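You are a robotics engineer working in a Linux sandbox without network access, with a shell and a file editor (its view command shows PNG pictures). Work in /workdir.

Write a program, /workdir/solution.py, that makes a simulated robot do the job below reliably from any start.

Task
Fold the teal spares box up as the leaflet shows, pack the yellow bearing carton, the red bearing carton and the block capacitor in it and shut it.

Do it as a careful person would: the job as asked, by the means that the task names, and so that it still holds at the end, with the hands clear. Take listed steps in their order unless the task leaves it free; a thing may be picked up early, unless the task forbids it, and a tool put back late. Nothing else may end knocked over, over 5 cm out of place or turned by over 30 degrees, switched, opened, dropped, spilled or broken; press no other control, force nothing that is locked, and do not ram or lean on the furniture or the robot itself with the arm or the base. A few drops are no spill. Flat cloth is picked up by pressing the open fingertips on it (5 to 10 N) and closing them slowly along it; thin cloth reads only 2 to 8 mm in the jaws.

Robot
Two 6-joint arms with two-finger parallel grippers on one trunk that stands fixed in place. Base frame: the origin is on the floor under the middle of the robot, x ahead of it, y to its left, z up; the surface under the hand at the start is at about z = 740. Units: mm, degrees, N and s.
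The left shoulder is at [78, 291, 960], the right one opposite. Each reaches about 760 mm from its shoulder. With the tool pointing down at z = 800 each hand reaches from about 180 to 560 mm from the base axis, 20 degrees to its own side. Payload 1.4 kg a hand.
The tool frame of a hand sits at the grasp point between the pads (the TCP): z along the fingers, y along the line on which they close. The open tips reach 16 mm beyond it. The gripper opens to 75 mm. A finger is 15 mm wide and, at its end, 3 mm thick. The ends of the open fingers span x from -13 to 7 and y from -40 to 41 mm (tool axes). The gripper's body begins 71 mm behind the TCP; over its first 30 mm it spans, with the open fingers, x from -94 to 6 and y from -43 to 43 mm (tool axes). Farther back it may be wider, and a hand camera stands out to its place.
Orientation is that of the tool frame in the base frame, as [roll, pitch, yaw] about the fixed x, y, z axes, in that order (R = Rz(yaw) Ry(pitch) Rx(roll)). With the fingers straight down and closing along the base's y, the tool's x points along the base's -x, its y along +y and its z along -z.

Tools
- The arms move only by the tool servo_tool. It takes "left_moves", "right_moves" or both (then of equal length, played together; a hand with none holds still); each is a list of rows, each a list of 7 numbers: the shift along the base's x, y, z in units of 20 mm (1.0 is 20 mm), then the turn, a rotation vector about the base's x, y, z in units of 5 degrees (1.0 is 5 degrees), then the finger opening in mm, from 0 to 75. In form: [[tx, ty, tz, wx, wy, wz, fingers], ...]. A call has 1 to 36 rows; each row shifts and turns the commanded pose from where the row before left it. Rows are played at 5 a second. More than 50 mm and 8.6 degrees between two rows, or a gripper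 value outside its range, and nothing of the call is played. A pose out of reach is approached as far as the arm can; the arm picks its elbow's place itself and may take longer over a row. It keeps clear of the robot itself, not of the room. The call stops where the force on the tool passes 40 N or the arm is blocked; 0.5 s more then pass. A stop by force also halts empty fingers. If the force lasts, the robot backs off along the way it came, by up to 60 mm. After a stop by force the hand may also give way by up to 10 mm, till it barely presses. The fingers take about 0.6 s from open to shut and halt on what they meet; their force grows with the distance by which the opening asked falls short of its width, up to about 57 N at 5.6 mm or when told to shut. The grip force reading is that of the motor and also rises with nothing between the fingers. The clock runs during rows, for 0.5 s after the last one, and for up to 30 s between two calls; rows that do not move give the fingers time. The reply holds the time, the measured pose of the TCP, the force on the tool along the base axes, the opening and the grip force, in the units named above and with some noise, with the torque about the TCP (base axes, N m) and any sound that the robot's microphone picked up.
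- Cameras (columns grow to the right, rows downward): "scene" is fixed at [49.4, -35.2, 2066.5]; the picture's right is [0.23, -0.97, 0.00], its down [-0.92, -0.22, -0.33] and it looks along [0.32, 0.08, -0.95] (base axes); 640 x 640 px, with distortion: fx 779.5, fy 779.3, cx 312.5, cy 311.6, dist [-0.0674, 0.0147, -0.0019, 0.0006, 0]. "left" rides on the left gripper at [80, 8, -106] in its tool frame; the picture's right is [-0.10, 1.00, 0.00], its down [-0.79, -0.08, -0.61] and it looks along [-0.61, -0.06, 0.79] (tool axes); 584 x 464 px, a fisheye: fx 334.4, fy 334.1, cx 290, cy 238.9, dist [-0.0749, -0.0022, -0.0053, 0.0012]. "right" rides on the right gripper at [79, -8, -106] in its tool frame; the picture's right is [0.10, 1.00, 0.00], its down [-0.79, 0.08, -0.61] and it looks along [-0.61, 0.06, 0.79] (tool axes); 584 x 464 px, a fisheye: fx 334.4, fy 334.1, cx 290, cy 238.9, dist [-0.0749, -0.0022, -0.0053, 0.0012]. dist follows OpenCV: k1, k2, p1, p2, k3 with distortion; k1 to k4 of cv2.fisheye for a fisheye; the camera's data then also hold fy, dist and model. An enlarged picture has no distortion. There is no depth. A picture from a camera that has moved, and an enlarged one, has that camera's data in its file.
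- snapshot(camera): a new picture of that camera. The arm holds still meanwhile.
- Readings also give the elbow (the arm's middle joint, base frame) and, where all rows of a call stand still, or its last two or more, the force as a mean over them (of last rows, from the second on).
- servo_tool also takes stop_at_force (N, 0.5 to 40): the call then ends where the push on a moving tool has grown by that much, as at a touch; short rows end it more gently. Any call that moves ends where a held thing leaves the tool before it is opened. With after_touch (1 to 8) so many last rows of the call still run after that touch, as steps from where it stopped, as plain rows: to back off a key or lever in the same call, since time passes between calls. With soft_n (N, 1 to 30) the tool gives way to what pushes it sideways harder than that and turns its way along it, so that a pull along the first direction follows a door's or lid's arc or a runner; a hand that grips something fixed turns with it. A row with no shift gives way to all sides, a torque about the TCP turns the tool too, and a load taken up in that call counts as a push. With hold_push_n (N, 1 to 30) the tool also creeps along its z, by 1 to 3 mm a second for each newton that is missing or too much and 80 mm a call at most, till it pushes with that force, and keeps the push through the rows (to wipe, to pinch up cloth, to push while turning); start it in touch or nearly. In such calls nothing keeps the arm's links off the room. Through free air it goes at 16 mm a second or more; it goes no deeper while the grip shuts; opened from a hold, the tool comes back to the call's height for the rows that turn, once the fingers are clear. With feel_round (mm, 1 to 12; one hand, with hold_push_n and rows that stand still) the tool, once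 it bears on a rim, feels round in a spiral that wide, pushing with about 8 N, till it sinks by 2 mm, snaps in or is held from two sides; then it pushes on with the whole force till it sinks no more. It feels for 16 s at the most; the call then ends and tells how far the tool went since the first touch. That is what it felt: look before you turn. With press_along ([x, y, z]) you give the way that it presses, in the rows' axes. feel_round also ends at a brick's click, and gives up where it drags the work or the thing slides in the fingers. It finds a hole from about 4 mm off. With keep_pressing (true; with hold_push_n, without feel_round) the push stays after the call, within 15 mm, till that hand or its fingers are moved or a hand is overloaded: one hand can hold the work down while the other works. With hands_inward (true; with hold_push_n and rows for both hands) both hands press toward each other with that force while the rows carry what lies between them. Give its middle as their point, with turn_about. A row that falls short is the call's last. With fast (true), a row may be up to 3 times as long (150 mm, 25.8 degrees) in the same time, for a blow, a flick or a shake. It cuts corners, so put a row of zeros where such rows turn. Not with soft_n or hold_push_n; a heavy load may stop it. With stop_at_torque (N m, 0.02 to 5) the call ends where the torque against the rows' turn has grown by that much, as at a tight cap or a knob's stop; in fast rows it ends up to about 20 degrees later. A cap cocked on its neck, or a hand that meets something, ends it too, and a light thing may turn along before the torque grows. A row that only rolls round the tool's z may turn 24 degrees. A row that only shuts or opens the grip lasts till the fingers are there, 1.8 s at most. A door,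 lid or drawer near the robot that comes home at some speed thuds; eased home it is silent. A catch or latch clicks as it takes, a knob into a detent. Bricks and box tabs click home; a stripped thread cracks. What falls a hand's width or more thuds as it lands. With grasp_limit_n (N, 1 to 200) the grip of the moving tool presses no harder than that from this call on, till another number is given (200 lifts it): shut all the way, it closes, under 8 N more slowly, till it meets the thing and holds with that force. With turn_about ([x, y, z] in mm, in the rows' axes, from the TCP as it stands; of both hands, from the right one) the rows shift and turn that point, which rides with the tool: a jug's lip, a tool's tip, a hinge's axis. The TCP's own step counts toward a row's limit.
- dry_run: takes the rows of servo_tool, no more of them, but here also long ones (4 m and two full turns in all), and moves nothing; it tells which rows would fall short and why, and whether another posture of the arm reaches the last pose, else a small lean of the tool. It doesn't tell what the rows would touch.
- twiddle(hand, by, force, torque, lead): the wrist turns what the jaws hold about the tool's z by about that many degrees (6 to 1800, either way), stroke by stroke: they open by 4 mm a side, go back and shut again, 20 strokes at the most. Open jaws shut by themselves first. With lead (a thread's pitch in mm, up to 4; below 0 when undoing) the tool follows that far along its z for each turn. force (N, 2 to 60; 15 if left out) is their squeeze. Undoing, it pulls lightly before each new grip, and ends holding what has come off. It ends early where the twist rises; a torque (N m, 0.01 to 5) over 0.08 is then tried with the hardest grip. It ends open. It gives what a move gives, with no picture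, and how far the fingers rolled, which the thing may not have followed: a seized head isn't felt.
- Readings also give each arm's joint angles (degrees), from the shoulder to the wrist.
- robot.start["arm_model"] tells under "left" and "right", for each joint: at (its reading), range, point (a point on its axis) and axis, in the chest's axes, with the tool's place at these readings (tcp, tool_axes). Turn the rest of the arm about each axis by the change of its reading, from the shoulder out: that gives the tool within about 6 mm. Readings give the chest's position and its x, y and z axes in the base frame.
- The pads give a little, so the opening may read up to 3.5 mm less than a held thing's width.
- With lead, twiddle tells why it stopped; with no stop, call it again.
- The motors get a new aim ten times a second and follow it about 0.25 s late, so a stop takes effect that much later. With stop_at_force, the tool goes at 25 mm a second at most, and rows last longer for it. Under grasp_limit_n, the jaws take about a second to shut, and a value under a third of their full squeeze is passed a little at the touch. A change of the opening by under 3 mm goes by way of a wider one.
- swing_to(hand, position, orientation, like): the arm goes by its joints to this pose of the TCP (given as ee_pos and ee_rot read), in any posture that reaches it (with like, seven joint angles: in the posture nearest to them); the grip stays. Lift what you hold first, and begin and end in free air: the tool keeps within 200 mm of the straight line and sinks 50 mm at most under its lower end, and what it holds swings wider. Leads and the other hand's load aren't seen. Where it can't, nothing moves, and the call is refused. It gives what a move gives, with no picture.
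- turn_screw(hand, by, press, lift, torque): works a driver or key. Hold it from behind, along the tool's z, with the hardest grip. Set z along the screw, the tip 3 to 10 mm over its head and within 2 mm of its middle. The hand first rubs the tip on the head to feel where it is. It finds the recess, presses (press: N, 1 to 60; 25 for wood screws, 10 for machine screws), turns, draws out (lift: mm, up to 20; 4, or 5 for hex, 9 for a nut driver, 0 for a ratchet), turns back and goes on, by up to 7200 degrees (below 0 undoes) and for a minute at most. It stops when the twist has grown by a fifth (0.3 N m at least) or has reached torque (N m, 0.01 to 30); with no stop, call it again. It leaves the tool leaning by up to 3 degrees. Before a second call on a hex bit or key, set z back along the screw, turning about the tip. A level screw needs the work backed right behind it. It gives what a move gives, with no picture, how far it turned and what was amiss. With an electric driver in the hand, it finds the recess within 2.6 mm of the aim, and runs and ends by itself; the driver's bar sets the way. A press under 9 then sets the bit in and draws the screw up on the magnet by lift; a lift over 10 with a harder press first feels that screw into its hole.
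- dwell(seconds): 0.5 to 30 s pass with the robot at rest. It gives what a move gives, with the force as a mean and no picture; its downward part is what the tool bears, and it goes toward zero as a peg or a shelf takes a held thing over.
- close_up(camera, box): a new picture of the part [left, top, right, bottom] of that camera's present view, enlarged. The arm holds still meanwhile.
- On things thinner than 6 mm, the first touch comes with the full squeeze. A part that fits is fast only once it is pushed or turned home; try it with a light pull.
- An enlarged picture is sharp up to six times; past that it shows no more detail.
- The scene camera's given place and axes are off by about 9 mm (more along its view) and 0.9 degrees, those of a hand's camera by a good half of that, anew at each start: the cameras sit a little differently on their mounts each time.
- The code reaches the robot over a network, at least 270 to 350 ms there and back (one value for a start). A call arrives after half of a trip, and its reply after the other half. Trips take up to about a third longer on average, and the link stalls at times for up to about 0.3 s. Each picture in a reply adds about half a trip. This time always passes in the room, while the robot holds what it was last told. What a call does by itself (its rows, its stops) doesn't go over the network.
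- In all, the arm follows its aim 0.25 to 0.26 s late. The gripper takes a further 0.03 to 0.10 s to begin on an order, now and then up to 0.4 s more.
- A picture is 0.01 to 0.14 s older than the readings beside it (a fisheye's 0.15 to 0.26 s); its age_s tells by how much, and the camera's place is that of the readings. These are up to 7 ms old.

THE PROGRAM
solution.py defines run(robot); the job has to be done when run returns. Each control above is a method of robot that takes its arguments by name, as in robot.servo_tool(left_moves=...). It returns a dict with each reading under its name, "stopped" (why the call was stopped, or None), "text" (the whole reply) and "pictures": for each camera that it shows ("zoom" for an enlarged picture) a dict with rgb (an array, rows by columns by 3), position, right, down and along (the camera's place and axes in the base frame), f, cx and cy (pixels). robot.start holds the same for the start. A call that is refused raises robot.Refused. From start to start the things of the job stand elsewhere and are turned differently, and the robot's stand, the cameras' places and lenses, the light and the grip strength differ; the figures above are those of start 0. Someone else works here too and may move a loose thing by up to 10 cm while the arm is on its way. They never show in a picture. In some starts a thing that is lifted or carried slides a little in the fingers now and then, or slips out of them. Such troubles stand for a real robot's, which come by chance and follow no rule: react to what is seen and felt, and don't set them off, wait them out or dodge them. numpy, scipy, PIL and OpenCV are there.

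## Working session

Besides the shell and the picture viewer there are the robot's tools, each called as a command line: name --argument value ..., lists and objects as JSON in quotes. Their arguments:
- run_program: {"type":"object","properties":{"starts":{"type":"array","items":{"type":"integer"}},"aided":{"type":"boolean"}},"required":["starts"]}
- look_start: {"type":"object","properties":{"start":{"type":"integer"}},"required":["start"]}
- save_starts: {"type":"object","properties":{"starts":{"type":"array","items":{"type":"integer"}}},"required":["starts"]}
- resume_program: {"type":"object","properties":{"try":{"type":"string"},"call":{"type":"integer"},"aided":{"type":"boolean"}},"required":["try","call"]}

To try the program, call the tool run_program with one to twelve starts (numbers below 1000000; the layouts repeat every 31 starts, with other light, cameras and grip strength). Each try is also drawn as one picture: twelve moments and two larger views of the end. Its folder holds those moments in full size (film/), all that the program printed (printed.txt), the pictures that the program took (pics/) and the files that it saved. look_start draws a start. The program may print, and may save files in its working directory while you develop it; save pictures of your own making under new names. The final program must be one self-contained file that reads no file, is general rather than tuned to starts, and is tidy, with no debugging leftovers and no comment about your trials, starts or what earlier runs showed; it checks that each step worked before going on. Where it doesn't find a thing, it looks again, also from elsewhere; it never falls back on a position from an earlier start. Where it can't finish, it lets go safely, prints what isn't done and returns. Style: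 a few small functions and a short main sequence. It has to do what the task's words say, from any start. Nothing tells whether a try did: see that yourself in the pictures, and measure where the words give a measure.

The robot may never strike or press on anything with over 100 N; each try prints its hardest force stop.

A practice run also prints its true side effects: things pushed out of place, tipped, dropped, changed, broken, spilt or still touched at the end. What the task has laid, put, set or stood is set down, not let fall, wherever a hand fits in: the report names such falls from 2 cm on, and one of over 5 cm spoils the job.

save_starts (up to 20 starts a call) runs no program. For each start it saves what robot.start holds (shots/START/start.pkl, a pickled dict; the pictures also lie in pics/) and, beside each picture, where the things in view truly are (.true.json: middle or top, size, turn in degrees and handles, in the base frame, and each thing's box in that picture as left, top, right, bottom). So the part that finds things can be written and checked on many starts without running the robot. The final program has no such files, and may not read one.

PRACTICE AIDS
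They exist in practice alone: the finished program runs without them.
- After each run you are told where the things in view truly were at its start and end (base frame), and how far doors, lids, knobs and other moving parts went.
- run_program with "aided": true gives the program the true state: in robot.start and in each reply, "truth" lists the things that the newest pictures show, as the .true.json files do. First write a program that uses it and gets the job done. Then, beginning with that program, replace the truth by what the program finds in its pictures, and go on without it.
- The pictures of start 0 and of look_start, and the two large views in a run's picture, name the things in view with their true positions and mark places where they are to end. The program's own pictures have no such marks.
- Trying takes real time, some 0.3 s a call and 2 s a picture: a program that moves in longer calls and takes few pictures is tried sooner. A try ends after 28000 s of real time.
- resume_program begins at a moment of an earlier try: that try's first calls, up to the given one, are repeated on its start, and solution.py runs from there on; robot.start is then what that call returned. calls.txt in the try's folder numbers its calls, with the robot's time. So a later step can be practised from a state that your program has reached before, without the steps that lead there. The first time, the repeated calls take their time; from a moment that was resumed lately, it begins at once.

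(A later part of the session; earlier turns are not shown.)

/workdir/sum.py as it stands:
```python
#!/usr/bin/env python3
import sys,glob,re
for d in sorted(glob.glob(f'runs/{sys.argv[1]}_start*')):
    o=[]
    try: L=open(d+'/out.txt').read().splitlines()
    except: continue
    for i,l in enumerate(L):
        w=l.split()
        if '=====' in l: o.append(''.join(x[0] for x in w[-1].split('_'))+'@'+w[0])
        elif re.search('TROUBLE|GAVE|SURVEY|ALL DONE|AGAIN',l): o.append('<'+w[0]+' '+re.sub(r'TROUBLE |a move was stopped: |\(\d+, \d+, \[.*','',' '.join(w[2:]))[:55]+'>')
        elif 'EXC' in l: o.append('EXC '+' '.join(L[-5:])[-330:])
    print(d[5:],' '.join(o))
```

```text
truly, parts that move: teal spares box right side turns from 90 (shut) to 0 (open) degrees: -0 at the start, -0 to 142.9 on the way, 89.5 at the end; teal spares box right front ear turns from 90 (shut) to 0 (open) degrees: -0 at the start, -19 to 155.6 on the way, 89.6 at the end; teal spares box right back ear turns from 90 (shut) to 0 (open) degrees: 0 at the start, -17.4 to 155.5 on the way, 89.6 at the end; teal spares box front wall turns from 90 (shut) to 0 (open) degrees: -0 at the start, -0.9 to 90.6 on the way, 89.4 at the end; teal spares box inner wall turns from 90 (shut) to 0 (open) degrees: 0 at the start, 0 to 110.7 on the way, 92.3 at the end; teal spares box left front ear turns from 90 (shut) to 0 (open) degrees: -0 at the start, -27.9 to 152.8 on the way, 89.6 at the end; teal spares box wall top turns from 90 (shut) to 0 (open) degrees: -0 at the start, -0.3 to 97.3 on the way, 86.8 at the end; teal spares box back wall turns from 90 (shut) to 0 (open) degrees: -0 at the start, -0.7 to 90.5 on the way, 87.5 at the end

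start 139: the program ran to its end; ended at 772 s after 531 calls; force stops 0; side effects: none; picture: runs/042_start139/film.png
truly, at the start (base frame, mm): teal spares box middle [472.0, -115.0, 741.0], turned -109.0 degrees; bearing carton middle [400.0, 142.0, 748.0], turned 14.0 degrees; teal spares box inside top [473.0, -116.0, 743.0], turned -109.0 degrees; bearing carton middle [489.0, 52.0, 748.0], turned 81.0 degrees; block capacitor middle [240.0, -287.0, 750.0], turned -129.0 degrees; teal spares box right front ear middle [347.0, -179.0, 741.0], turned to -0.0 degrees (shut 90.0, open 0.0); teal spares box right side middle [439.0, -211.0, 741.0], turned to -0.0 degrees (shut 90.0, open 0.0); teal spares box front wall middle [381.0, -84.0, 741.0], turned to -0.0 degrees (shut 90.0, open 0.0); teal spares box wall top middle [355.0, -75.0, 741.0], turned to -0.0 degrees (shut 90.0, open 0.0); teal spares box inner wall middle [330.0, -67.0, 741.0], turned to 0.0 degrees (shut 90.0, open 0.0); teal spares box right back ear middle [529.0, -241.0, 741.0], turned to 0.0 degrees (shut 90.0, open 0.0); teal spares box left front ear middle [412.0, 11.0, 741.0], turned to -0.0 degrees (shut 90.0, open 0.0); teal spares box back wall middle [562.0, -146.0, 741.0], turned to -0.0 degrees (shut 90.0, open 0.0); teal spares box left side middle [504.0, -20.0, 741.0], turned to -0.0 degrees (shut 90.0, open 0.0); teal spares box right lid wing middle [622.0, -262.0, 741.0], turned to 0.0 degrees (shut 90.0, open 0.0); teal spares box left back ear middle [594.0, -51.0, 741.0], turned to 0.0 degrees (shut 90.0, open 0.0)
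truly, at the end (base frame, mm): teal spares box middle [472.0, -115.0, 741.0], turned -109.0 degrees; bearing carton middle [400.0, 142.0, 748.0], turned 14.0 degrees; teal spares box inside top [473.0, -116.0, 743.0], turned -109.0 degrees; bearing carton middle [489.0, 52.0, 748.0], turned 81.0 degrees; block capacitor middle [240.0, -287.0, 750.0], turned -129.0 degrees; teal spares box right front ear middle [347.0, -179.0, 741.0], turned to -0.0 degrees (shut 90.0, open 0.0); teal spares box right side middle [439.0, -211.0, 741.0], turned to -0.0 degrees (shut 90.0, open 0.0); teal spares box right back ear middle [529.0, -241.0, 741.0], turned to 0.0 degrees (shut 90.0, open 0.0); teal spares box front wall middle [381.0, -84.0, 741.0], turned to -0.0 degrees (shut 90.0, open 0.0); teal spares box wall top middle [355.0, -75.0, 741.0], turned to -0.0 degrees (shut 90.0, open 0.0); teal spares box inner wall middle [330.0, -67.0, 741.0], turned to 0.0 degrees (shut 90.0, open 0.0); teal spares box back wall middle [562.0, -146.0, 741.0], turned to -0.0 degrees (shut 90.0, open 0.0); teal spares box right lid wing middle [622.0, -262.0, 741.0], turned to 0.0 degrees (shut 90.0, open 0.0); teal spares box left front ear middle [412.0, 11.0, 741.0], turned to -0.0 degrees (shut 90.0, open 0.0); box leaflet middle [677.0, 246.0, 873.0], turned -81.0 degrees; teal spares box left side middle [504.0, -20.0, 741.0], turned to -0.0 degrees (shut 90.0, open 0.0)
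truly, parts that move: teal spares box right front ear turns from 90 (shut) to 0 (open) degrees: -0 at the start, -0 to -0 on the way, -0 at the end; teal spares box right side turns from 90 (shut) to 0 (open) degrees: -0 at the start, -0 to -0 on the way, -0 at the end; teal spares box front wall turns from 90 (shut) to 0 (open) degrees: -0 at the start, -0 to -0 on the way, -0 at the end; teal spares box wall top turns from 90 (shut) to 0 (open) degrees: -0 at the start, -0 to -0 on the way, -0 at the end; teal spares box inner wall turns from 90 (shut) to 0 (open) degrees: 0 at the start, 0 to 0 on the way, 0 at the end; teal spares box right back ear turns from 90 (shut) to 0 (open) degrees: 0 at the start, 0 to 0 on the way, 0 at the end; teal spares box left front ear turns from 90 (shut) to 0 (open) degrees: -0 at the start, -0 to -0 on the way, -0 at the end; teal spares box back wall turns from 90 (shut) to 0 (open) degrees: -0 at the start, -0 to -0 on the way, -0 at the end

start 140: the program ran to its end; ended at 1013 s after 424 calls; force stops 0; side effects: none; picture: runs/042_start140/film.png
truly, at the start (base frame, mm): teal spares box middle [327.0, -21.0, 741.0], turned -102.0 degrees; bearing carton middle [244.0, 212.0, 748.0], turned 69.0 degrees; teal spares box inside top [329.0, -22.0, 743.0], turned -102.0 degrees; bearing carton middle [434.0, 222.0, 748.0], turned 39.0 degrees; block capacitor middle [376.0, -274.0, 750.0], turned 95.0 degrees; teal spares box right side middle [306.0, -120.0, 741.0], turned to -0.0 degrees (shut 90.0, open 0.0); teal spares box left side middle [349.0, 77.0, 741.0], turned to -0.0 degrees (shut 90.0, open 0.0); teal spares box left front ear middle [253.0, 98.0, 741.0], turned to -0.0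 degrees (shut 90.0, open 0.0); teal spares box right back ear middle [399.0, -140.0, 741.0], turned to 0.0 degrees (shut 90.0, open 0.0); teal spares box right front ear middle [211.0, -99.0, 741.0], turned to -0.0 degrees (shut 90.0, open 0.0); teal spares box back wall middle [421.0, -42.0, 741.0], turned to -0.0 degrees (shut 90.0, open 0.0); teal spares box front wall middle [234.0, -1.0, 741.0], turned to -0.0 degrees (shut 90.0, open 0.0); teal spares box left back ear middle [442.0, 57.0, 741.0], turned to 0.0 degrees (shut 90.0, open 0.0); teal spares box wall top middle [207.0, 5.0, 741.0], turned to -0.0 degrees (shut 90.0, open 0.0); teal spares box inner wall middle [181.0, 11.0, 741.0], turned to 0.0 degrees (shut 90.0, open 0.0); teal spares box right lid wing middle [493.0, -149.0, 741.0], turned to 0.0 degrees (shut 90.0, open 0.0)
truly, at the end (base frame, mm): teal spares box middle [352.0, 80.0, 741.0], turned -175.0 degrees; teal spares box inside top [352.0, 79.0, 743.0], turned -175.0 degrees; bearing carton middle [379.0, 100.0, 751.0], turned 93.0 degrees; teal spares box wall top middle [346.0, 149.0, 790.0], turned to 84.8 degrees (shut 90.0, open 0.0); teal spares box front wall middle [346.0, 152.0, 766.0], turned to 89.4 degrees (shut 90.0, open 0.0); teal spares box inner wall middle [346.0, 145.0, 766.0], turned to 94.3 degrees (shut 90.0, open 0.0); teal spares box lid flap middle [347.0, 140.0, 767.0], turned to 85.9 degrees (shut 90.0, open 0.0); teal spares box left front ear middle [393.0, 152.0, 766.0], turned to 89.6 degrees (shut 90.0, open 0.0); teal spares box lid middle [352.0, 73.0, 788.0], turned to 93.8 degrees (shut 90.0, open 0.0); teal spares box right lid wing middle [281.0, 70.0, 770.0], turned to 92.3 degrees (shut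 90.0, open 0.0); teal spares box right side middle [275.0, 74.0, 766.0], turned to 89.4 degrees (shut 90.0, open 0.0); teal spares box left side middle [428.0, 87.0, 766.0], turned to 89.4 degrees (shut 90.0, open 0.0); teal spares box back wall middle [358.0, 8.0, 766.0], turned to 87.5 degrees (shut 90.0, open 0.0); teal spares box right back ear middle [308.0, 8.0, 766.0], turned to 89.4 degrees (shut 90.0, open 0.0); teal spares box left back ear middle [407.0, 16.0, 766.0], turned to 89.4 degrees (shut 90.0, open 0.0); box leaflet middle [698.0, 338.0, 873.0], turned -88.0 degrees
truly, parts that move: teal spares box right side turns from 90 (shut) to 0 (open) degrees: -0 at the start, -0 to 143.3 on the way, 89.4 at the end; teal spares box left side turns from 90 (shut) to 0 (open) degrees: -0 at the start, -0.1 to 143.9 on the way, 89.4 at the end; teal spares box left front ear turns from 90 (shut) to 0 (open) degrees: -0 at the start, -21.7 to 155.3 on the way, 89.6 at the end; teal spares box right back ear turns from 90 (shut) to 0 (open) degrees: 0 at the start, -16.9 to 155.6 on the way, 89.4 at the end; teal spares box right front ear turns from 90 (shut) to 0 (open) degrees: -0 at the start, -20.2 to 156 on the way, 89.6 at the end; teal spares box back wall turns from 90 (shut) to 0 (open) degrees: -0 at the start, -2.7 to 90.5 on the way, 87.5 at the end; teal spares box front wall turns from 90 (shut) to 0 (open) degrees: -0 at the start, -0.9 to 90.7 on the way, 89.4 at the end; teal spares box left back ear turns from 90 (shut) to 0 (open) degrees: 0 at the start, -21.7 to 153.1 on the way, 89.4 at the end

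start 141: the program ran to its end; ended at 1041 s after 439 calls; force stops 1, the hardest at 40 N; side effects: none; picture: runs/042_start141/film.png
truly, at the start (base frame, mm): teal spares box middle [419.0, -137.0, 741.0], turned -111.0 degrees; bearing carton middle [489.0, 119.0, 748.0], turned 22.0 degrees; teal spares box inside top [421.0, -137.0, 743.0], turned -111.0 degrees; bearing carton middle [559.0, 155.0, 748.0], turned -96.0 degrees; block capacitor middle [615.0, -359.0, 750.0], turned -142.0 degrees; teal spares box right front ear middle [293.0, -196.0, 741.0], turned to -0.0 degrees (shut 90.0, open 0.0); teal spares box right side middle [384.0, -231.0, 741.0], turned to -0.0 degrees (shut 90.0, open 0.0); teal spares box front wall middle [330.0, -103.0, 741.0], turned to -0.0 degrees (shut 90.0, open 0.0); teal spares box left front ear middle [364.0, -8.0, 741.0], turned to -0.0 degrees (shut 90.0, open 0.0); teal spares box wall top middle [304.0, -93.0, 741.0], turned to -0.0 degrees (shut 90.0, open 0.0); teal spares box right back ear middle [473.0, -264.0, 741.0], turned to 0.0 degrees (shut 90.0, open 0.0); teal spares box inner wall middle [279.0, -83.0, 741.0], turned to 0.0 degrees (shut 90.0, open 0.0); teal spares box back wall middle [509.0, -171.0, 741.0], turned to -0.0 degrees (shut 90.0, open 0.0); teal spares box left side middle [455.0, -42.0, 741.0], turned to -0.0 degrees (shut 90.0, open 0.0); teal spares box right lid wing middle [564.0, -288.0, 741.0], turned to 0.0 degrees (shut 90.0, open 0.0); teal spares box left back ear middle [544.0, -76.0, 741.0], turned to 0.0 degrees (shut 90.0, open 0.0)
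truly, at the end (base frame, mm): teal spares box middle [360.0, 78.0, 741.0], turned -173.0 degrees; bearing carton middle [327.0, 92.0, 751.0], turned -83.0 degrees; teal spares box inside top [360.0, 77.0, 743.0], turned -173.0 degrees; bearing carton middle [385.0, 100.0, 751.0], turned -83.0 degrees; teal spares box wall top middle [351.0, 146.0, 790.0], turned to 86.0 degrees (shut 90.0, open 0.0); teal spares box front wall middle [351.0, 150.0, 766.0], turned to 89.4 degrees (shut 90.0, open 0.0); teal spares box inner wall middle [352.0, 143.0, 766.0], turned to 93.1 degrees (shut 90.0, open 0.0); teal spares box lid flap middle [352.0, 138.0, 767.0], turned to 85.7 degrees (shut 90.0, open 0.0); teal spares box left front ear middle [398.0, 152.0, 766.0], turned to 89.6 degrees (shut 90.0, open 0.0); teal spares box lid middle [360.0, 71.0, 788.0], turned to 94.0 degrees (shut 90.0, open 0.0); teal spares box right side middle [283.0, 69.0, 766.0], turned to 89.5 degrees (shut 90.0, open 0.0); teal spares box right lid wing middle [290.0, 65.0, 770.0], turned to 94.0 degrees (shut 90.0, open 0.0); teal spares box left side middle [436.0, 88.0, 766.0], turned to 89.5 degrees (shut 90.0, open 0.0); teal spares box left lid wing middle [431.0, 83.0, 770.0], turned to 93.4 degrees (shut 90.0, open 0.0); teal spares box right back ear middle [319.0, 4.0, 766.0], turned to 89.4 degrees (shut 90.0, open 0.0); teal spares box back wall middle [369.0, 6.0, 766.0], turned to 87.5 degrees (shut 90.0, open 0.0)
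truly, parts that move: teal spares box right front ear turns from 90 (shut) to 0 (open) degrees: -0 at the start, -19.1 to 155.3 on the way, 89.6 at the end; teal spares box right side turns from 90 (shut) to 0 (open) degrees: -0 at the start, -0 to 142.9 on the way, 89.5 at the end; teal spares box front wall turns from 90 (shut) to 0 (open) degrees: -0 at the start, -2.9 to 90.6 on the way, 89.4 at the end; teal spares box left front ear turns from 90 (shut) to 0 (open) degrees: -0 at the start, -25.2 to 152.9 on the way, 89.6 at the end; teal spares box wall top turns from 90 (shut) to 0 (open) degrees: -0 at the start, -0.2 to 97.3 on the way, 86 at the end; teal spares box right back ear turns from 90 (shut) to 0 (open) degrees: 0 at the start, -17.7 to 155.5 on the way, 89.4 at the end; teal spares box inner wall turns from 90 (shut) to 0 (open) degrees: 0 at the start, 0 to 110.9 on the way, 93.1 at the end; teal spares box back wall turns from 90 (shut) to 0 (open) degrees: -0 at the start, -1 to 90.5 on the way, 87.5 at the end

start 142: the program ran to its end; ended at 740 s after 531 calls; force stops 0; side effects: none; picture: runs/042_start142/film.png
truly, at the start (base frame, mm): teal spares box middle [343.0, -24.0, 741.0], turned 166.0 degrees; bearing carton middle [475.0, 174.0, 748.0], turned -21.0 degrees; teal spares box inside top [342.0, -25.0, 743.0], turned 166.0 degrees; bearing carton middle [595.0, 101.0, 748.0], turned 10.0 degrees; block capacitor middle [723.0, -255.0, 750.0], turned 32.0 degrees; teal spares box inner wall middle [379.0, 122.0, 741.0], turned to 0.0 degrees (shut 90.0, open 0.0); teal spares box wall top middle [372.0, 96.0, 741.0], turned to -0.0 degrees (shut 90.0, open 0.0); teal spares box front wall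 middle [366.0, 69.0, 741.0], turned to -0.0 degrees (shut 90.0, open 0.0); teal spares box right front ear middle [268.0, 95.0, 741.0], turned to -0.0 degrees (shut 90.0, open 0.0); teal spares box left front ear middle [464.0, 47.0, 741.0], turned to -0.0 degrees (shut 90.0, open 0.0); teal spares box lid middle [299.0, -205.0, 741.0], turned to -0.0 degrees (shut 90.0, open 0.0); teal spares box back wall middle [320.0, -117.0, 741.0], turned to -0.0 degrees (shut 90.0, open 0.0); teal spares box right side middle [245.0, 0.0, 741.0], turned to -0.0 degrees (shut 90.0, open 0.0); teal spares box right lid wing middle [210.0, -186.0, 741.0], turned to 0.0 degrees (shut 90.0, open 0.0); teal spares box right back ear middle [223.0, -92.0, 741.0], turned to 0.0 degrees (shut 90.0, open 0.0); teal spares box left lid wing middle [385.0, -229.0, 741.0], turned to 0.0 degrees (shut 90.0, open 0.0)
truly, at the end (base frame, mm): teal spares box middle [343.0, -24.0, 741.0], turned 166.0 degrees; bearing carton middle [475.0, 174.0, 748.0], turned -21.0 degrees; teal spares box inside top [342.0, -25.0, 743.0], turned 166.0 degrees; bearing carton middle [595.0, 101.0, 748.0], turned 10.0 degrees; block capacitor middle [723.0, -255.0, 750.0], turned 32.0 degrees; teal spares box lid flap middle [278.0, -288.0, 741.0], turned to 0.0 degrees (shut 90.0, open 0.0); teal spares box left lid wing middle [385.0, -229.0, 741.0], turned to 0.0 degrees (shut 90.0, open 0.0); teal spares box lid middle [299.0, -205.0, 741.0], turned to -0.0 degrees (shut 90.0, open 0.0); teal spares box left back ear middle [418.0, -140.0, 741.0], turned to 0.0 degrees (shut 90.0, open 0.0); teal spares box right lid wing middle [210.0, -186.0, 741.0], turned to 0.0 degrees (shut 90.0, open 0.0);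 teal spares box back wall middle [320.0, -117.0, 741.0], turned to -0.0 degrees (shut 90.0, open 0.0); teal spares box inner wall middle [379.0, 122.0, 741.0], turned to 0.0 degrees (shut 90.0, open 0.0); teal spares box wall top middle [372.0, 96.0, 741.0], turned to -0.0 degrees (shut 90.0, open 0.0); teal spares box right front ear middle [268.0, 95.0, 741.0], turned to -0.0 degrees (shut 90.0, open 0.0); teal spares box front wall middle [366.0, 69.0, 741.0], turned to -0.0 degrees (shut 90.0, open 0.0); teal spares box right back ear middle [223.0, -92.0, 741.0], turned to 0.0 degrees (shut 90.0, open 0.0)
truly, parts that move: teal spares box inner wall turns from 90 (shut) to 0 (open) degrees: 0 at the start, 0 to 0 on the way, 0 at the end; teal spares box wall top turns from 90 (shut) to 0 (open) degrees: -0 at the start, -0 to -0 on the way, -0 at the end; teal spares box front wall turns from 90 (shut) to 0 (open) degrees: -0 at the start, -0 to -0 on the way, -0 at the end; teal spares box right front ear turns from 90 (shut) to 0 (open) degrees: -0 at the start, -0 to -0 on the way, -0 at the end; teal spares box left front ear turns from 90 (shut) to 0 (open) degrees: -0 at the start, -0 to -0 on the way, -0 at the end; teal spares box lid turns from 90 (shut) to 0 (open) degrees: -0 at the start, -0 to -0 on the way, -0 at the end; teal spares box back wall turns from 90 (shut) to 0 (open) degrees: -0 at the start, -0 to -0 on the way, -0 at the end; teal spares box right side turns from 90 (shut) to 0 (open) degrees: -0 at the start, -0 to -0 on the way, -0 at the end

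start 143: the program ran to its end; ended at 1030 s after 429 calls; force stops 0; side effects: none; picture: runs/042_start143/film.png
truly, at the start (base frame, mm): teal spares box middle [427.0, -17.0, 741.0], turned -36.0 degrees; bearing carton middle [607.0, 349.0, 748.0], turned -123.0 degrees; teal spares box inside top [428.0, -16.0, 743.0], turned -36.0 degrees; bearing carton middle [432.0, 289.0, 748.0], turned 74.0 degrees; block capacitor middle [571.0, -164.0, 750.0], turned 87.0 degrees; teal spares box front wall middle [372.0, -95.0, 741.0], turned to -0.0 degrees (shut 90.0, open 0.0); teal spares box wall top middle [356.0, -118.0, 741.0], turned to -0.0 degrees (shut 90.0, open 0.0); teal spares box left front ear middle [289.0, -38.0, 741.0], turned to -0.0 degrees (shut 90.0, open 0.0); teal spares box inner wall middle [340.0, -140.0, 741.0], turned to 0.0 degrees (shut 90.0, open 0.0); teal spares box left side middle [346.0, 41.0, 741.0], turned to -0.0 degrees (shut 90.0, open 0.0); teal spares box right front ear middle [452.0, -155.0, 741.0], turned to -0.0 degrees (shut 90.0, open 0.0); teal spares box right side middle [509.0, -76.0, 741.0], turned to -0.0 degrees (shut 90.0, open 0.0); teal spares box left back ear middle [401.0, 118.0, 741.0], turned to 0.0 degrees (shut 90.0, open 0.0); teal spares box back wall middle [483.0, 60.0, 741.0], turned to -0.0 degrees (shut 90.0, open 0.0); teal spares box left lid wing middle [464.0, 189.0, 741.0], turned to 0.0 degrees (shut 90.0, open 0.0); teal spares box right back ear middle [565.0, 2.0, 741.0], turned to 0.0 degrees (shut 90.0, open 0.0)
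truly, at the end (base frame, mm): teal spares box middle [356.0, 84.0, 741.0], turned -174.0 degrees; bearing carton middle [323.0, 94.0, 751.0], turned -174.0 degrees; bearing carton middle [384.0, 101.0, 751.0], turned 7.0 degrees; teal spares box lid flap middle [350.0, 142.0, 808.0], turned to 89.4 degrees (shut 90.0, open 0.0); teal spares box wall top middle [349.0, 153.0, 790.0], turned to 90.5 degrees (shut 90.0, open 0.0); teal spares box front wall middle [349.0, 156.0, 766.0], turned to 89.4 degrees (shut 90.0, open 0.0); teal spares box inner wall middle [349.0, 149.0, 766.0], turned to 88.6 degrees (shut 90.0, open 0.0); teal spares box lid middle [357.0, 73.0, 808.0], turned to 77.8 degrees (shut 90.0, open 0.0); teal spares box right lid wing middle [285.0, 74.0, 792.0], turned to 91.0 degrees (shut 90.0, open 0.0); teal spares box left lid wing middle [426.0, 88.0, 792.0], turned to 93.9 degrees (shut 90.0, open 0.0); teal spares box right side middle [279.0, 77.0, 766.0], turned to 89.2 degrees (shut 90.0, open 0.0); teal spares box left side middle [432.0, 92.0, 766.0], turned to 89.2 degrees (shut 90.0, open 0.0); teal spares box right back ear middle [313.0, 11.0, 766.0], turned to 89.3 degrees (shut 90.0, open 0.0); teal spares box back wall middle [363.0, 11.0, 766.0], turned to 85.7 degrees (shut 90.0, open 0.0); teal spares box left back ear middle [412.0, 21.0, 766.0], turned to 89.3 degrees (shut 90.0, open 0.0)
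truly, parts that move: teal spares box front wall turns from 90 (shut) to 0 (open) degrees: -0 at the start, -3.5 to 90.7 on the way, 89.4 at the end; teal spares box wall top turns from 90 (shut) to 0 (open) degrees: -0 at the start, -0.2 to 97.4 on the way, 90.5 at the end; teal spares box left front ear turns from 90 (shut) to 0 (open) degrees: -0 at the start, -23.6 to 154 on the way, 89.6 at the end; teal spares box inner wall turns from 90 (shut) to 0 (open) degrees: 0 at the start, 0 to 110.8 on the way, 88.6 at the end; teal spares box left side turns from 90 (shut) to 0 (open) degrees: -0 at the start, -0.1 to 144.6 on the way, 89.2 at the end; teal spares box right front ear turns from 90 (shut) to 0 (open) degrees: -0 at the start, -18.1 to 156 on the way, 89.6 at the end; teal spares box right side turns from 90 (shut) to 0 (open) degrees: -0 at the start, -0 to 142.6 on the way, 89.2 at the end; teal spares box left back ear turns from 90 (shut) to 0 (open) degrees: 0 at the start, -23.5 to 154.6 on the way, 89.3 at the end

start 144: the program ran to its end; ended at 1012 s after 431 calls; force stops 0; side effects: none; picture: runs/042_start144/film.png
truly, at the start (base frame, mm): teal spares box middle [403.0, -59.0, 741.0], turned 139.0 degrees; bearing carton middle [419.0, 452.0, 748.0], turned -101.0 degrees; teal spares box inside top [402.0, -60.0, 743.0], turned 139.0 degrees; bearing carton middle [552.0, 269.0, 748.0], turned 132.0 degrees; block capacitor middle [418.0, -336.0, 750.0], turned 151.0 degrees; teal spares box left lid wing middle [347.0, -261.0, 741.0], turned to 0.0 degrees (shut 90.0, open 0.0); teal spares box right front ear middle [391.0, 80.0, 741.0], turned to -0.0 degrees (shut 90.0, open 0.0); teal spares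 box right side middle [327.0, 7.0, 741.0], turned to -0.0 degrees (shut 90.0, open 0.0); teal spares box lid flap middle [224.0, -265.0, 741.0], turned to 0.0 degrees (shut 90.0, open 0.0); teal spares box lid middle [281.0, -200.0, 741.0], turned to 0.0 degrees (shut 90.0, open 0.0); teal spares box left back ear middle [416.0, -197.0, 741.0], turned to 0.0 degrees (shut 90.0, open 0.0); teal spares box right back ear middle [264.0, -65.0, 741.0], turned to 0.0 degrees (shut 90.0, open 0.0); teal spares box front wall middle [465.0, 13.0, 741.0], turned to -0.0 degrees (shut 90.0, open 0.0); teal spares box wall top middle [483.0, 34.0, 741.0], turned to -0.0 degrees (shut 90.0, open 0.0); teal spares box inner wall middle [501.0, 54.0, 741.0], turned to 0.0 degrees (shut 90.0, open 0.0); teal spares box back wall middle [340.0, -131.0, 741.0], turned to -0.0 degrees (shut 90.0, open 0.0)
truly, at the end (base frame, mm): teal spares box middle [365.0, 97.0, 741.0], turned -173.0 degrees; teal spares box inside top [365.0, 95.0, 743.0], turned -173.0 degrees; bearing carton middle [392.0, 119.0, 751.0], turned 98.0 degrees; teal spares box wall top middle [356.0, 165.0, 790.0], turned to 85.8 degrees (shut 90.0, open 0.0); teal spares box front wall middle [355.0, 168.0, 766.0], turned to 89.4 degrees (shut 90.0, open 0.0); teal spares box inner wall middle [356.0, 161.0, 766.0], turned to 93.3 degrees (shut 90.0, open 0.0); teal spares box right front ear middle [309.0, 158.0, 766.0], turned to 89.6 degrees (shut 90.0, open 0.0); teal spares box lid flap middle [357.0, 156.0, 764.0], turned to 84.8 degrees (shut 90.0, open 0.0); teal spares box left front ear middle [403.0, 171.0, 766.0], turned to 89.6 degrees (shut 90.0, open 0.0); teal spares box lid middle [365.0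, 90.0, 787.0], turned to 94.9 degrees (shut 90.0, open 0.0); teal spares box right side middle [289.0, 87.0, 766.0], turned to 89.6 degrees (shut 90.0, open 0.0); teal spares box right lid wing middle [295.0, 83.0, 769.0], turned to 95.3 degrees (shut 90.0, open 0.0); teal spares box left side middle [441.0, 106.0, 766.0], turned to 89.7 degrees (shut 90.0, open 0.0); teal spares box right back ear middle [324.0, 22.0, 766.0], turned to 89.4 degrees (shut 90.0, open 0.0); teal spares box back wall middle [374.0, 25.0, 766.0], turned to 87.5 degrees (shut 90.0, open 0.0); teal spares box left back ear middle [423.0, 35.0, 766.0], turned to 89.6 degrees (shut 90.0, open 0.0)
truly, parts that move: teal spares box left lid wing turns from 90 (shut) to 0 (open) degrees: 0 at the start, 0 to 172 on the way, 92.9 at the end; teal spares box right front ear turns from 90 (shut) to 0 (open) degrees: -0 at the start, -20.3 to 155.4 on the way, 89.6 at the end; teal spares box right side turns from 90 (shut) to 0 (open) degrees: -0 at the start, -0 to 143.3 on the way, 89.6 at the end; teal spares box lid flap turns from 90 (shut) to 0 (open) degrees: 0 at the start, 0 to 113 on the way, 84.8 at the end; teal spares box lid turns from 90 (shut) to 0 (open) degrees: 0 at the start, -0.2 to 94.9 on the way, 94.9 at the end; teal spares box left back ear turns from 90 (shut) to 0 (open) degrees: 0 at the start, -24.8 to 154.8 on the way, 89.6 at the end; teal spares box right back ear turns from 90 (shut) to 0 (open) degrees: 0 at the start, -19.5 to 155.3 on the way, 89.4 at the end; teal spares box front wall turns from 90 (shut) to 0 (open) degrees: -0 at the start, -1.5 to 90.6 on the way, 89.4 at the end

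start 145: the program ran to its end; ended at 1037 s after 423 calls; force stops 0; side effects: none; picture: runs/042_start145/film.png
truly, at the start (base frame, mm): teal spares box middle [295.0, 31.0, 741.0], turned -78.0 degrees; bearing carton middle [273.0, 284.0, 748.0], turned 56.0 degrees; teal spares box inside top [296.0, 31.0, 743.0], turned -78.0 degrees; bearing carton middle [428.0, 211.0, 748.0], turned -165.0 degrees; block capacitor middle [531.0, -145.0, 750.0], turned -129.0 degrees; teal spares box right side middle [315.0, -68.0, 741.0], turned to -0.0 degrees (shut 90.0, open 0.0); teal spares box left back ear middle [368.0, 148.0, 741.0], turned to 0.0 degrees (shut 90.0, open 0.0); teal spares box right front ear middle [220.0, -88.0, 741.0], turned to -0.0 degrees (shut 90.0, open 0.0); teal spares box front wall middle [201.0, 11.0, 741.0], turned to -0.0 degrees (shut 90.0, open 0.0); teal spares box wall top middle [174.0, 6.0, 741.0], turned to -0.0 degrees (shut 90.0, open 0.0); teal spares box left side middle [274.0, 129.0, 741.0], turned to -0.0 degrees (shut 90.0, open 0.0); teal spares box right back ear middle [408.0, -48.0, 741.0], turned to 0.0 degrees (shut 90.0, open 0.0); teal spares box inner wall middle [148.0, 0.0, 741.0], turned to 0.0 degrees (shut 90.0, open 0.0); teal spares box back wall middle [389.0, 50.0, 741.0], turned to -0.0 degrees (shut 90.0, open 0.0); teal spares box left lid wing middle [462.0, 157.0, 741.0], turned to 0.0 degrees (shut 90.0, open 0.0); teal spares box left front ear middle [179.0, 109.0, 741.0], turned to -0.0 degrees (shut 90.0, open 0.0)
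truly, at the end (base frame, mm): teal spares box middle [368.0, 88.0, 741.0], turned -175.0 degrees; teal spares box inside top [368.0, 86.0, 743.0], turned -175.0 degrees; bearing carton middle [396.0, 108.0, 751.0], turned -83.0 degrees; teal spares box wall top middle [361.0, 156.0, 790.0], turned to 85.2 degrees (shut 90.0, open 0.0); teal spares box front wall middle [361.0, 159.0, 766.0], turned to 89.4 degrees (shut 90.0, open 0.0); teal spares box inner wall middle [361.0, 152.0, 766.0], turned to 93.9 degrees (shut 90.0, open 0.0); teal spares box lid flap middle [362.0, 148.0, 765.0], turned to 85.2 degrees (shut 90.0, open 0.0); teal spares box left front ear middle [408.0, 160.0, 766.0], turned to 89.6 degrees (shut 90.0, open 0.0); teal spares box lid middle [368.0, 81.0, 787.0], turned to 94.5 degrees (shut 90.0, open 0.0); teal spares box right side middle [291.0, 80.0, 766.0], turned to 89.6 degrees (shut 90.0, open 0.0); teal spares box right lid wing middle [298.0, 76.0, 769.0], turned to 94.5 degrees (shut 90.0, open 0.0); teal spares box left side middle [444.0, 95.0, 766.0], turned to 89.6 degrees (shut 90.0, open 0.0); teal spares box left lid wing middle [439.0, 90.0, 769.0], turned to 92.1 degrees (shut 90.0, open 0.0); teal spares box right back ear middle [325.0, 15.0, 766.0], turned to 89.5 degrees (shut 90.0, open 0.0); teal spares box back wall middle [375.0, 16.0, 766.0], turned to 87.5 degrees (shut 90.0, open 0.0); teal spares box left back ear middle [424.0, 25.0, 766.0], turned to 89.7 degrees (shut 90.0, open 0.0)
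truly, parts that move: teal spares box right side turns from 90 (shut) to 0 (open) degrees: -0 at the start, -0.1 to 142.6 on the way, 89.6 at the end; teal spares box left back ear turns from 90 (shut) to 0 (open) degrees: 0 at the start, -20.8 to 154.9 on the way, 89.7 at the end; teal spares box right front ear turns from 90 (shut) to 0 (open) degrees: -0 at the start, -18.1 to 155.3 on the way, 89.6 at the end; teal spares box front wall turns from 90 (shut) to 0 (open) degrees: -0 at the start, -3.3 to 90.7 on the way, 89.4 at the end; teal spares box wall top turns from 90 (shut) to 0 (open) degrees: -0 at the start, -0.3 to 97.5 on the way, 85.2 at the end; teal spares box left side turns from 90 (shut) to 0 (open) degrees: -0 at the start, -0 to 143.6 on the way, 89.6 at the end; teal spares box right back ear turns from 90 (shut) to 0 (open) degrees: 0 at the start, -18.1 to 156 on the way, 89.5 at the end; teal spares box inner wall turns from 90 (shut) to 0 (open) degrees: 0 at the start, 0 to 110.6 on the way, 93.9 at the end

start 146: the program ran to its end; ended at 1389 s after 486 calls; force stops 0; side effects: none; picture: runs/042_start146/film.png
truly, at the start (base frame, mm): teal spares box middle [483.0, 2.0, 741.0], turned -157.0 degrees; bearing carton middle [335.0, 324.0, 748.0], turned 118.0 degrees; teal spares box inside top [484.0, 0.0, 743.0], turned -157.0 degrees; bearing carton middle [542.0, 443.0, 748.0], turned -41.0 degrees; block capacitor middle [280.0, -210.0, 750.0], turned 137.0 degrees; teal spares box right side middle [391.0, -38.0, 741.0], turned to -0.0 degrees (shut 90.0, open 0.0); teal spares box right front ear middle [353.0, 52.0, 741.0], turned to -0.0 degrees (shut 90.0, open 0.0); teal spares box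 right back ear middle [428.0, -125.0, 741.0], turned to 0.0 degrees (shut 90.0, open 0.0); teal spares box inner wall middle [425.0, 140.0, 741.0], turned to 0.0 degrees (shut 90.0, open 0.0); teal spares box wall top middle [435.0, 115.0, 741.0], turned to -0.0 degrees (shut 90.0, open 0.0); teal spares box front wall middle [446.0, 90.0, 741.0], turned to -0.0 degrees (shut 90.0, open 0.0); teal spares box right lid wing middle [474.0, -208.0, 741.0], turned to 0.0 degrees (shut 90.0, open 0.0); teal spares box back wall middle [521.0, -87.0, 741.0], turned to -0.0 degrees (shut 90.0, open 0.0); teal spares box left front ear middle [538.0, 131.0, 741.0], turned to -0.0 degrees (shut 90.0, open 0.0); teal spares box lid middle [556.0, -170.0, 741.0], turned to 0.0 degrees (shut 90.0, open 0.0); teal spares box left side middle [576.0, 41.0, 741.0], turned to -0.0 degrees (shut 90.0, open 0.0)
truly, at the end (base frame, mm): teal spares box middle [407.0, 267.0, 741.0], turned 172.0 degrees; bearing carton middle [383.0, 291.0, 751.0], turned 85.0 degrees; teal spares box inside top [407.0, 265.0, 743.0], turned 172.0 degrees; bearing carton middle [443.0, 289.0, 751.0], turned 84.0 degrees; block capacitor middle [408.0, 227.0, 753.0], turned 176.0 degrees; teal spares box right lid wing middle [325.0, 192.0, 845.0], turned to 90.5 degrees (shut 90.0, open 0.0); teal spares box lid flap middle [396.0, 183.0, 917.0], turned to 61.1 degrees (shut 90.0, open 0.0); teal spares box right side middle [331.0, 277.0, 766.0], turned to 89.0 degrees (shut 90.0, open 0.0); teal spares box lid middle [393.0, 164.0, 842.0], turned to 46.7 degrees (shut 90.0, open 0.0); teal spares box wall top middle [416.0, 335.0, 790.0], turned to 85.4 degrees (shut 90.0, open 0.0); teal spares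 box right front ear middle [369.0, 341.0, 766.0], turned to 89.6 degrees (shut 90.0, open 0.0); teal spares box right back ear middle [349.0, 207.0, 766.0], turned to 91.8 degrees (shut 90.0, open 0.0); teal spares box inner wall middle [416.0, 331.0, 766.0], turned to 93.8 degrees (shut 90.0, open 0.0); teal spares box front wall middle [417.0, 338.0, 766.0], turned to 89.4 degrees (shut 90.0, open 0.0); teal spares box left lid wing middle [467.0, 172.0, 845.0], turned to 89.7 degrees (shut 90.0, open 0.0); teal spares box back wall middle [395.0, 179.0, 759.0], turned to 45.1 degrees (shut 90.0, open 0.0)
truly, parts that move: teal spares box right side turns from 90 (shut) to 0 (open) degrees: -0 at the start, -0 to 143.5 on the way, 89 at the end; teal spares box right front ear turns from 90 (shut) to 0 (open) degrees: -0 at the start, -20.9 to 155.8 on the way, 89.6 at the end; teal spares box right back ear turns from 90 (shut) to 0 (open) degrees: 0 at the start, -18.3 to 155.2 on the way, 91.8 at the end; teal spares box inner wall turns from 90 (shut) to 0 (open) degrees: 0 at the start, 0 to 110.3 on the way, 93.8 at the end; teal spares box wall top turns from 90 (shut) to 0 (open) degrees: -0 at the start, -0.2 to 97.6 on the way, 85.4 at the end; teal spares box front wall turns from 90 (shut) to 0 (open) degrees: -0 at the start, -2.1 to 90.6 on the way, 89.4 at the end; teal spares box right lid wing turns from 90 (shut) to 0 (open) degrees: 0 at the start, 0 to 172 on the way, 90.5 at the end; teal spares box back wall turns from 90 (shut) to 0 (open) degrees: -0 at the start, -3.4 to 90.5 on the way, 45.1 at the end

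start 147: the program ran to its end; ended at 1301 s after 469 calls; force stops 0; side effects: none; picture: runs/042_start147/film.png
truly, at the start (base frame, mm): teal spares box middle [467.0, -171.0, 741.0], turned -85.0 degrees; bearing carton middle [292.0, 84.0, 748.0], turned -123.0 degrees; teal spares box inside top [469.0, -171.0, 743.0], turned -85.0 degrees; bearing carton middle [400.0, 79.0, 748.0], turned -147.0 degrees; block capacitor middle [462.0, -390.0, 750.0], turned 5.0 degrees; teal spares box inner wall middle [317.0, -184.0, 741.0], turned to 0.0 degrees (shut 90.0, open 0.0); teal spares box wall top middle [344.0, -182.0, 741.0], turned to -0.0 degrees (shut 90.0, open 0.0); teal spares box front wall middle [372.0, -179.0, 741.0], turned to -0.0 degrees (shut 90.0, open 0.0); teal spares box right front ear middle [379.0, -280.0, 741.0], turned to -0.0 degrees (shut 90.0, open 0.0); teal spares box left front ear middle [361.0, -79.0, 741.0], turned to -0.0 degrees (shut 90.0, open 0.0); teal spares box right side middle [476.0, -271.0, 741.0], turned to -0.0 degrees (shut 90.0, open 0.0); teal spares box left side middle [458.0, -70.0, 741.0], turned to -0.0 degrees (shut 90.0, open 0.0); teal spares box back wall middle [562.0, -162.0, 741.0], turned to -0.0 degrees (shut 90.0, open 0.0); teal spares box right back ear middle [571.0, -262.0, 741.0], turned to 0.0 degrees (shut 90.0, open 0.0); teal spares box left back ear middle [553.0, -62.0, 741.0], turned to 0.0 degrees (shut 90.0, open 0.0); teal spares box lid middle [653.0, -154.0, 741.0], turned to 0.0 degrees (shut 90.0, open 0.0)
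truly, at the end (base frame, mm): teal spares box middle [403.0, 274.0, 741.0], turned -180.0 degrees; bearing carton middle [372.0, 292.0, 751.0], turned -177.0 degrees; teal spares box inside top [403.0, 272.0, 743.0], turned -180.0 degrees; bearing carton middle [434.0, 289.0, 751.0], turned -89.0 degrees; block capacitor middle [405.0, 230.0, 753.0], turned -169.0 degrees; teal spares box lid flap middle [404.0, 203.0, 916.0], turned to 60.3 degrees (shut 90.0, open 0.0); teal spares box right lid wing middle [331.0, 195.0, 844.0], turned to 87.9 degrees (shut 90.0, open 0.0); teal spares box lid middle [404.0, 177.0, 843.0], turned to 49.7 degrees (shut 90.0, open 0.0); teal spares box right side middle [326.0, 273.0, 766.0], turned to 89.2 degrees (shut 90.0, open 0.0); teal spares box wall top middle [402.0, 342.0, 790.0], turned to 82.5 degrees (shut 90.0, open 0.0); teal spares box right back ear middle [354.0, 206.0, 766.0], turned to 92.1 degrees (shut 90.0, open 0.0); teal spares box inner wall middle [402.0, 339.0, 767.0], turned to 96.6 degrees (shut 90.0, open 0.0); teal spares box front wall middle [402.0, 346.0, 766.0], turned to 89.4 degrees (shut 90.0, open 0.0); teal spares box left lid wing middle [475.0, 196.0, 844.0], turned to 91.9 degrees (shut 90.0, open 0.0); teal spares box back wall middle [404.0, 186.0, 759.0], turned to 47.1 degrees (shut 90.0, open 0.0); teal spares box left back ear middle [454.0, 207.0, 766.0], turned to 91.1 degrees (shut 90.0, open 0.0)
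truly, parts that move: teal spares box inner wall turns from 90 (shut) to 0 (open) degrees: 0 at the start, 0 to 110.1 on the way, 96.6 at the end; teal spares box wall top turns from 90 (shut) to 0 (open) degrees: -0 at the start, -0.2 to 97.7 on the way, 82.5 at the end; teal spares box front wall turns from 90 (shut) to 0 (open) degrees: -0 at the start, -1 to 90.7 on the way, 89.4 at the end; teal spares box right front ear turns from 90 (shut) to 0 (open) degrees: -0 at the start, -19.2 to 155.5 on the way, 89.6 at the end; teal spares box left front ear turns from 90 (shut) to 0 (open) degrees: -0 at the start, -21.1 to 155.3 on the way, 89.6 at the end; teal spares box right side turns from 90 (shut) to 0 (open) degrees: -0 at the start, -0 to 142.9 on the way, 89.2 at the end; teal spares box left side turns from 90 (shut) to 0 (open) degrees: -0 at the start, -0 to 143.7 on the way, 88.8 at the end; teal spares box back wall turns from 90 (shut) to 0 (open) degrees: -0 at the start, -3 to 89.9 on the way, 47.1 at the end
```

```bash
cd /workdir && ./sum.py 042 | cut -c1-900
```

```text
042_start136 b@12 rs@77 ls@119 lbe@140 rbe@153 lfe@166 rfe@179 fw@221 lw@260 rw@292 f@317 y@337 r@349 bc@361 l@416 <416 ALL DONE>
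042_start137 b@12 rs@93 ls@135 lbe@155 rbe@168 lfe@181 rfe@194 fw@235 lw@273 <283 AGAIN> rw@312 f@336 y@348 r@360 bc@372 l@433 <433 ALL DONE>
042_start138 b@15 rs@68 ls@110 lbe@130 rbe@143 lfe@156 rfe@169 fw@209 lw@248 <258 AGAIN> rw@289 <298 AGAIN> f@321 y@345 r@357 bc@369 l@427 <427 ALL DONE>
042_start139 b@13 <31 the block capacitor was not found (166, 0.5, [16])> <34 AGAIN> <52 the block capacitor was not found (197, 0.4, [8])> <55 AGAIN> <73 the block capacitor was not found (196, 0.4, [7])> <76 AGAIN> <94 the block capacitor was not found (197, 0.4, [7])> <97 AGAIN> <115 the block capacitor was not found (197, 0.4, [7])> <118 AGAIN> <136 the block capacitor was not found (197, 0.4, [7])> <139 AGAIN> <139 the block capacitor was not found (198, 0.4, [7])> <142 AGAIN> <160 the block capacitor was not found (197, 0.4, [7])> <163 AGAIN> <181 the block capacitor was not found (198, 0.4, [7])> <184 AGAIN> <202 the block capacitor was not found (196, 0.4, [6])> <205 AGAIN> <223 the block capacitor was not found (199, 0.4, [7])> <226 AGAIN> <244 the block capacitor was not found (198, 0.4, [6])> <247 AGAIN> <265 the block capacitor was not found (198, 0.4, [7])> <268 AGAIN> <268 
042_start140 b@12 rs@88 ls@131 lbe@151 rbe@164 lfe@177 rfe@190 fw@232 lw@271 rw@301 f@325 y@337 r@349 bc@361 l@422 <422 ALL DONE>
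042_start141 b@13 <43 stopped in row 6 (left hand): the force on the tool pas> rs@90 ls@132 lbe@152 rbe@165 lfe@178 rfe@191 fw@232 lw@270 rw@302 f@327 y@343 <349 stopped in row 13 (left hand): the held thing left the > <352 AGAIN> r@366 bc@378 l@437 <437 ALL DONE>
042_start142 b@13 <31 the block capacitor was not found (135, 0.1, [4])> <34 AGAIN> <52 the block capacitor was not found (86, 0.0, [2])> <55 AGAIN> <73 the block capacitor was not found (86, 0.0, [0])> <76 AGAIN> <94 the block capacitor was not found (86, 0.0, [0])> <97 AGAIN> <115 the block capacitor was not found (86, 0.0, [0])> <118 AGAIN> <136 the block capacitor was not found (86, 0.1, [1])> <139 AGAIN> <139 the block capacitor was not found (86, 0.0, [0])> <142 AGAIN> <160 the block capacitor was not found (83, 0.0, [0])> <163 AGAIN> <181 the block capacitor was not found (85, 0.0, [0])> <184 AGAIN> <202 the block capacitor was not found (86, 0.0, [0])> <205 AGAIN> <223 the block capacitor was not found (86, 0.0, [0])> <226 AGAIN> <244 the block capacitor was not found (94, 0.0, [0])> <247 AGAIN> <265 the block capacitor was not found (91, 0.0, [0])> <268 AGAIN> <268 the block cap
042_start143 b@12 rs@75 ls@117 lbe@137 rbe@150 lfe@163 rfe@176 fw@217 lw@256 rw@287 f@311 <313 the yellow bearing carton was not gripped (149, 0.0, [1> <315 AGAIN> y@338 r@352 bc@364 l@427 <427 ALL DONE>
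042_start144 b@13 rs@85 ls@126 lbe@146 rbe@159 lfe@172 rfe@185 fw@227 lw@265 rw@298 f@322 y@334 r@357 bc@369 l@429 <429 ALL DONE>
042_start145 b@12 rs@88 ls@130 lbe@150 rbe@163 lfe@176 rfe@189 fw@230 lw@268 rw@300 f@324 y@339 r@351 bc@365 l@421 <421 ALL DONE>
042_start146 b@12 rs@71 ls@113 lbe@133 rbe@146 lfe@159 rfe@172 fw@213 lw@251 rw@284 f@308 y@322 r@346 bc@358 <426 the flap would not go inside (130, 0.3, [3])> <431 AGAIN> <443 the box does not show as expected (9, 212.8, [599, 599,> <448 AGAIN> <460 the box does not show as expected (22, 104.2, [551, 551> <465 AGAIN> <477 the box does not show as expected (36, 33.1, [582, 582,> <482 SURVEY (71, 30.7, [171, 171, 159, 87, 80, 80])> <484 AGAIN> <484 GAVE UP lid the box does not show as expected>
042_start147 b@15 rs@80 ls@121 lbe@141 rbe@154 lfe@167 rfe@180 fw@223 lw@261 rw@294 f@318 y@330 r@342 bc@358 <416 AGAIN> <428 the box is not where it was (113, 1.9, [656, 602, 53, 7> <433 AGAIN> <445 the box is not where it was (79, 14.7, [645, 645, 204, > <450 AGAIN> <462 the box is not where it was (60, 23.3, [627, 638, 250])> <467 AGAIN> <467 GAVE UP lid the box is not where it was>
```

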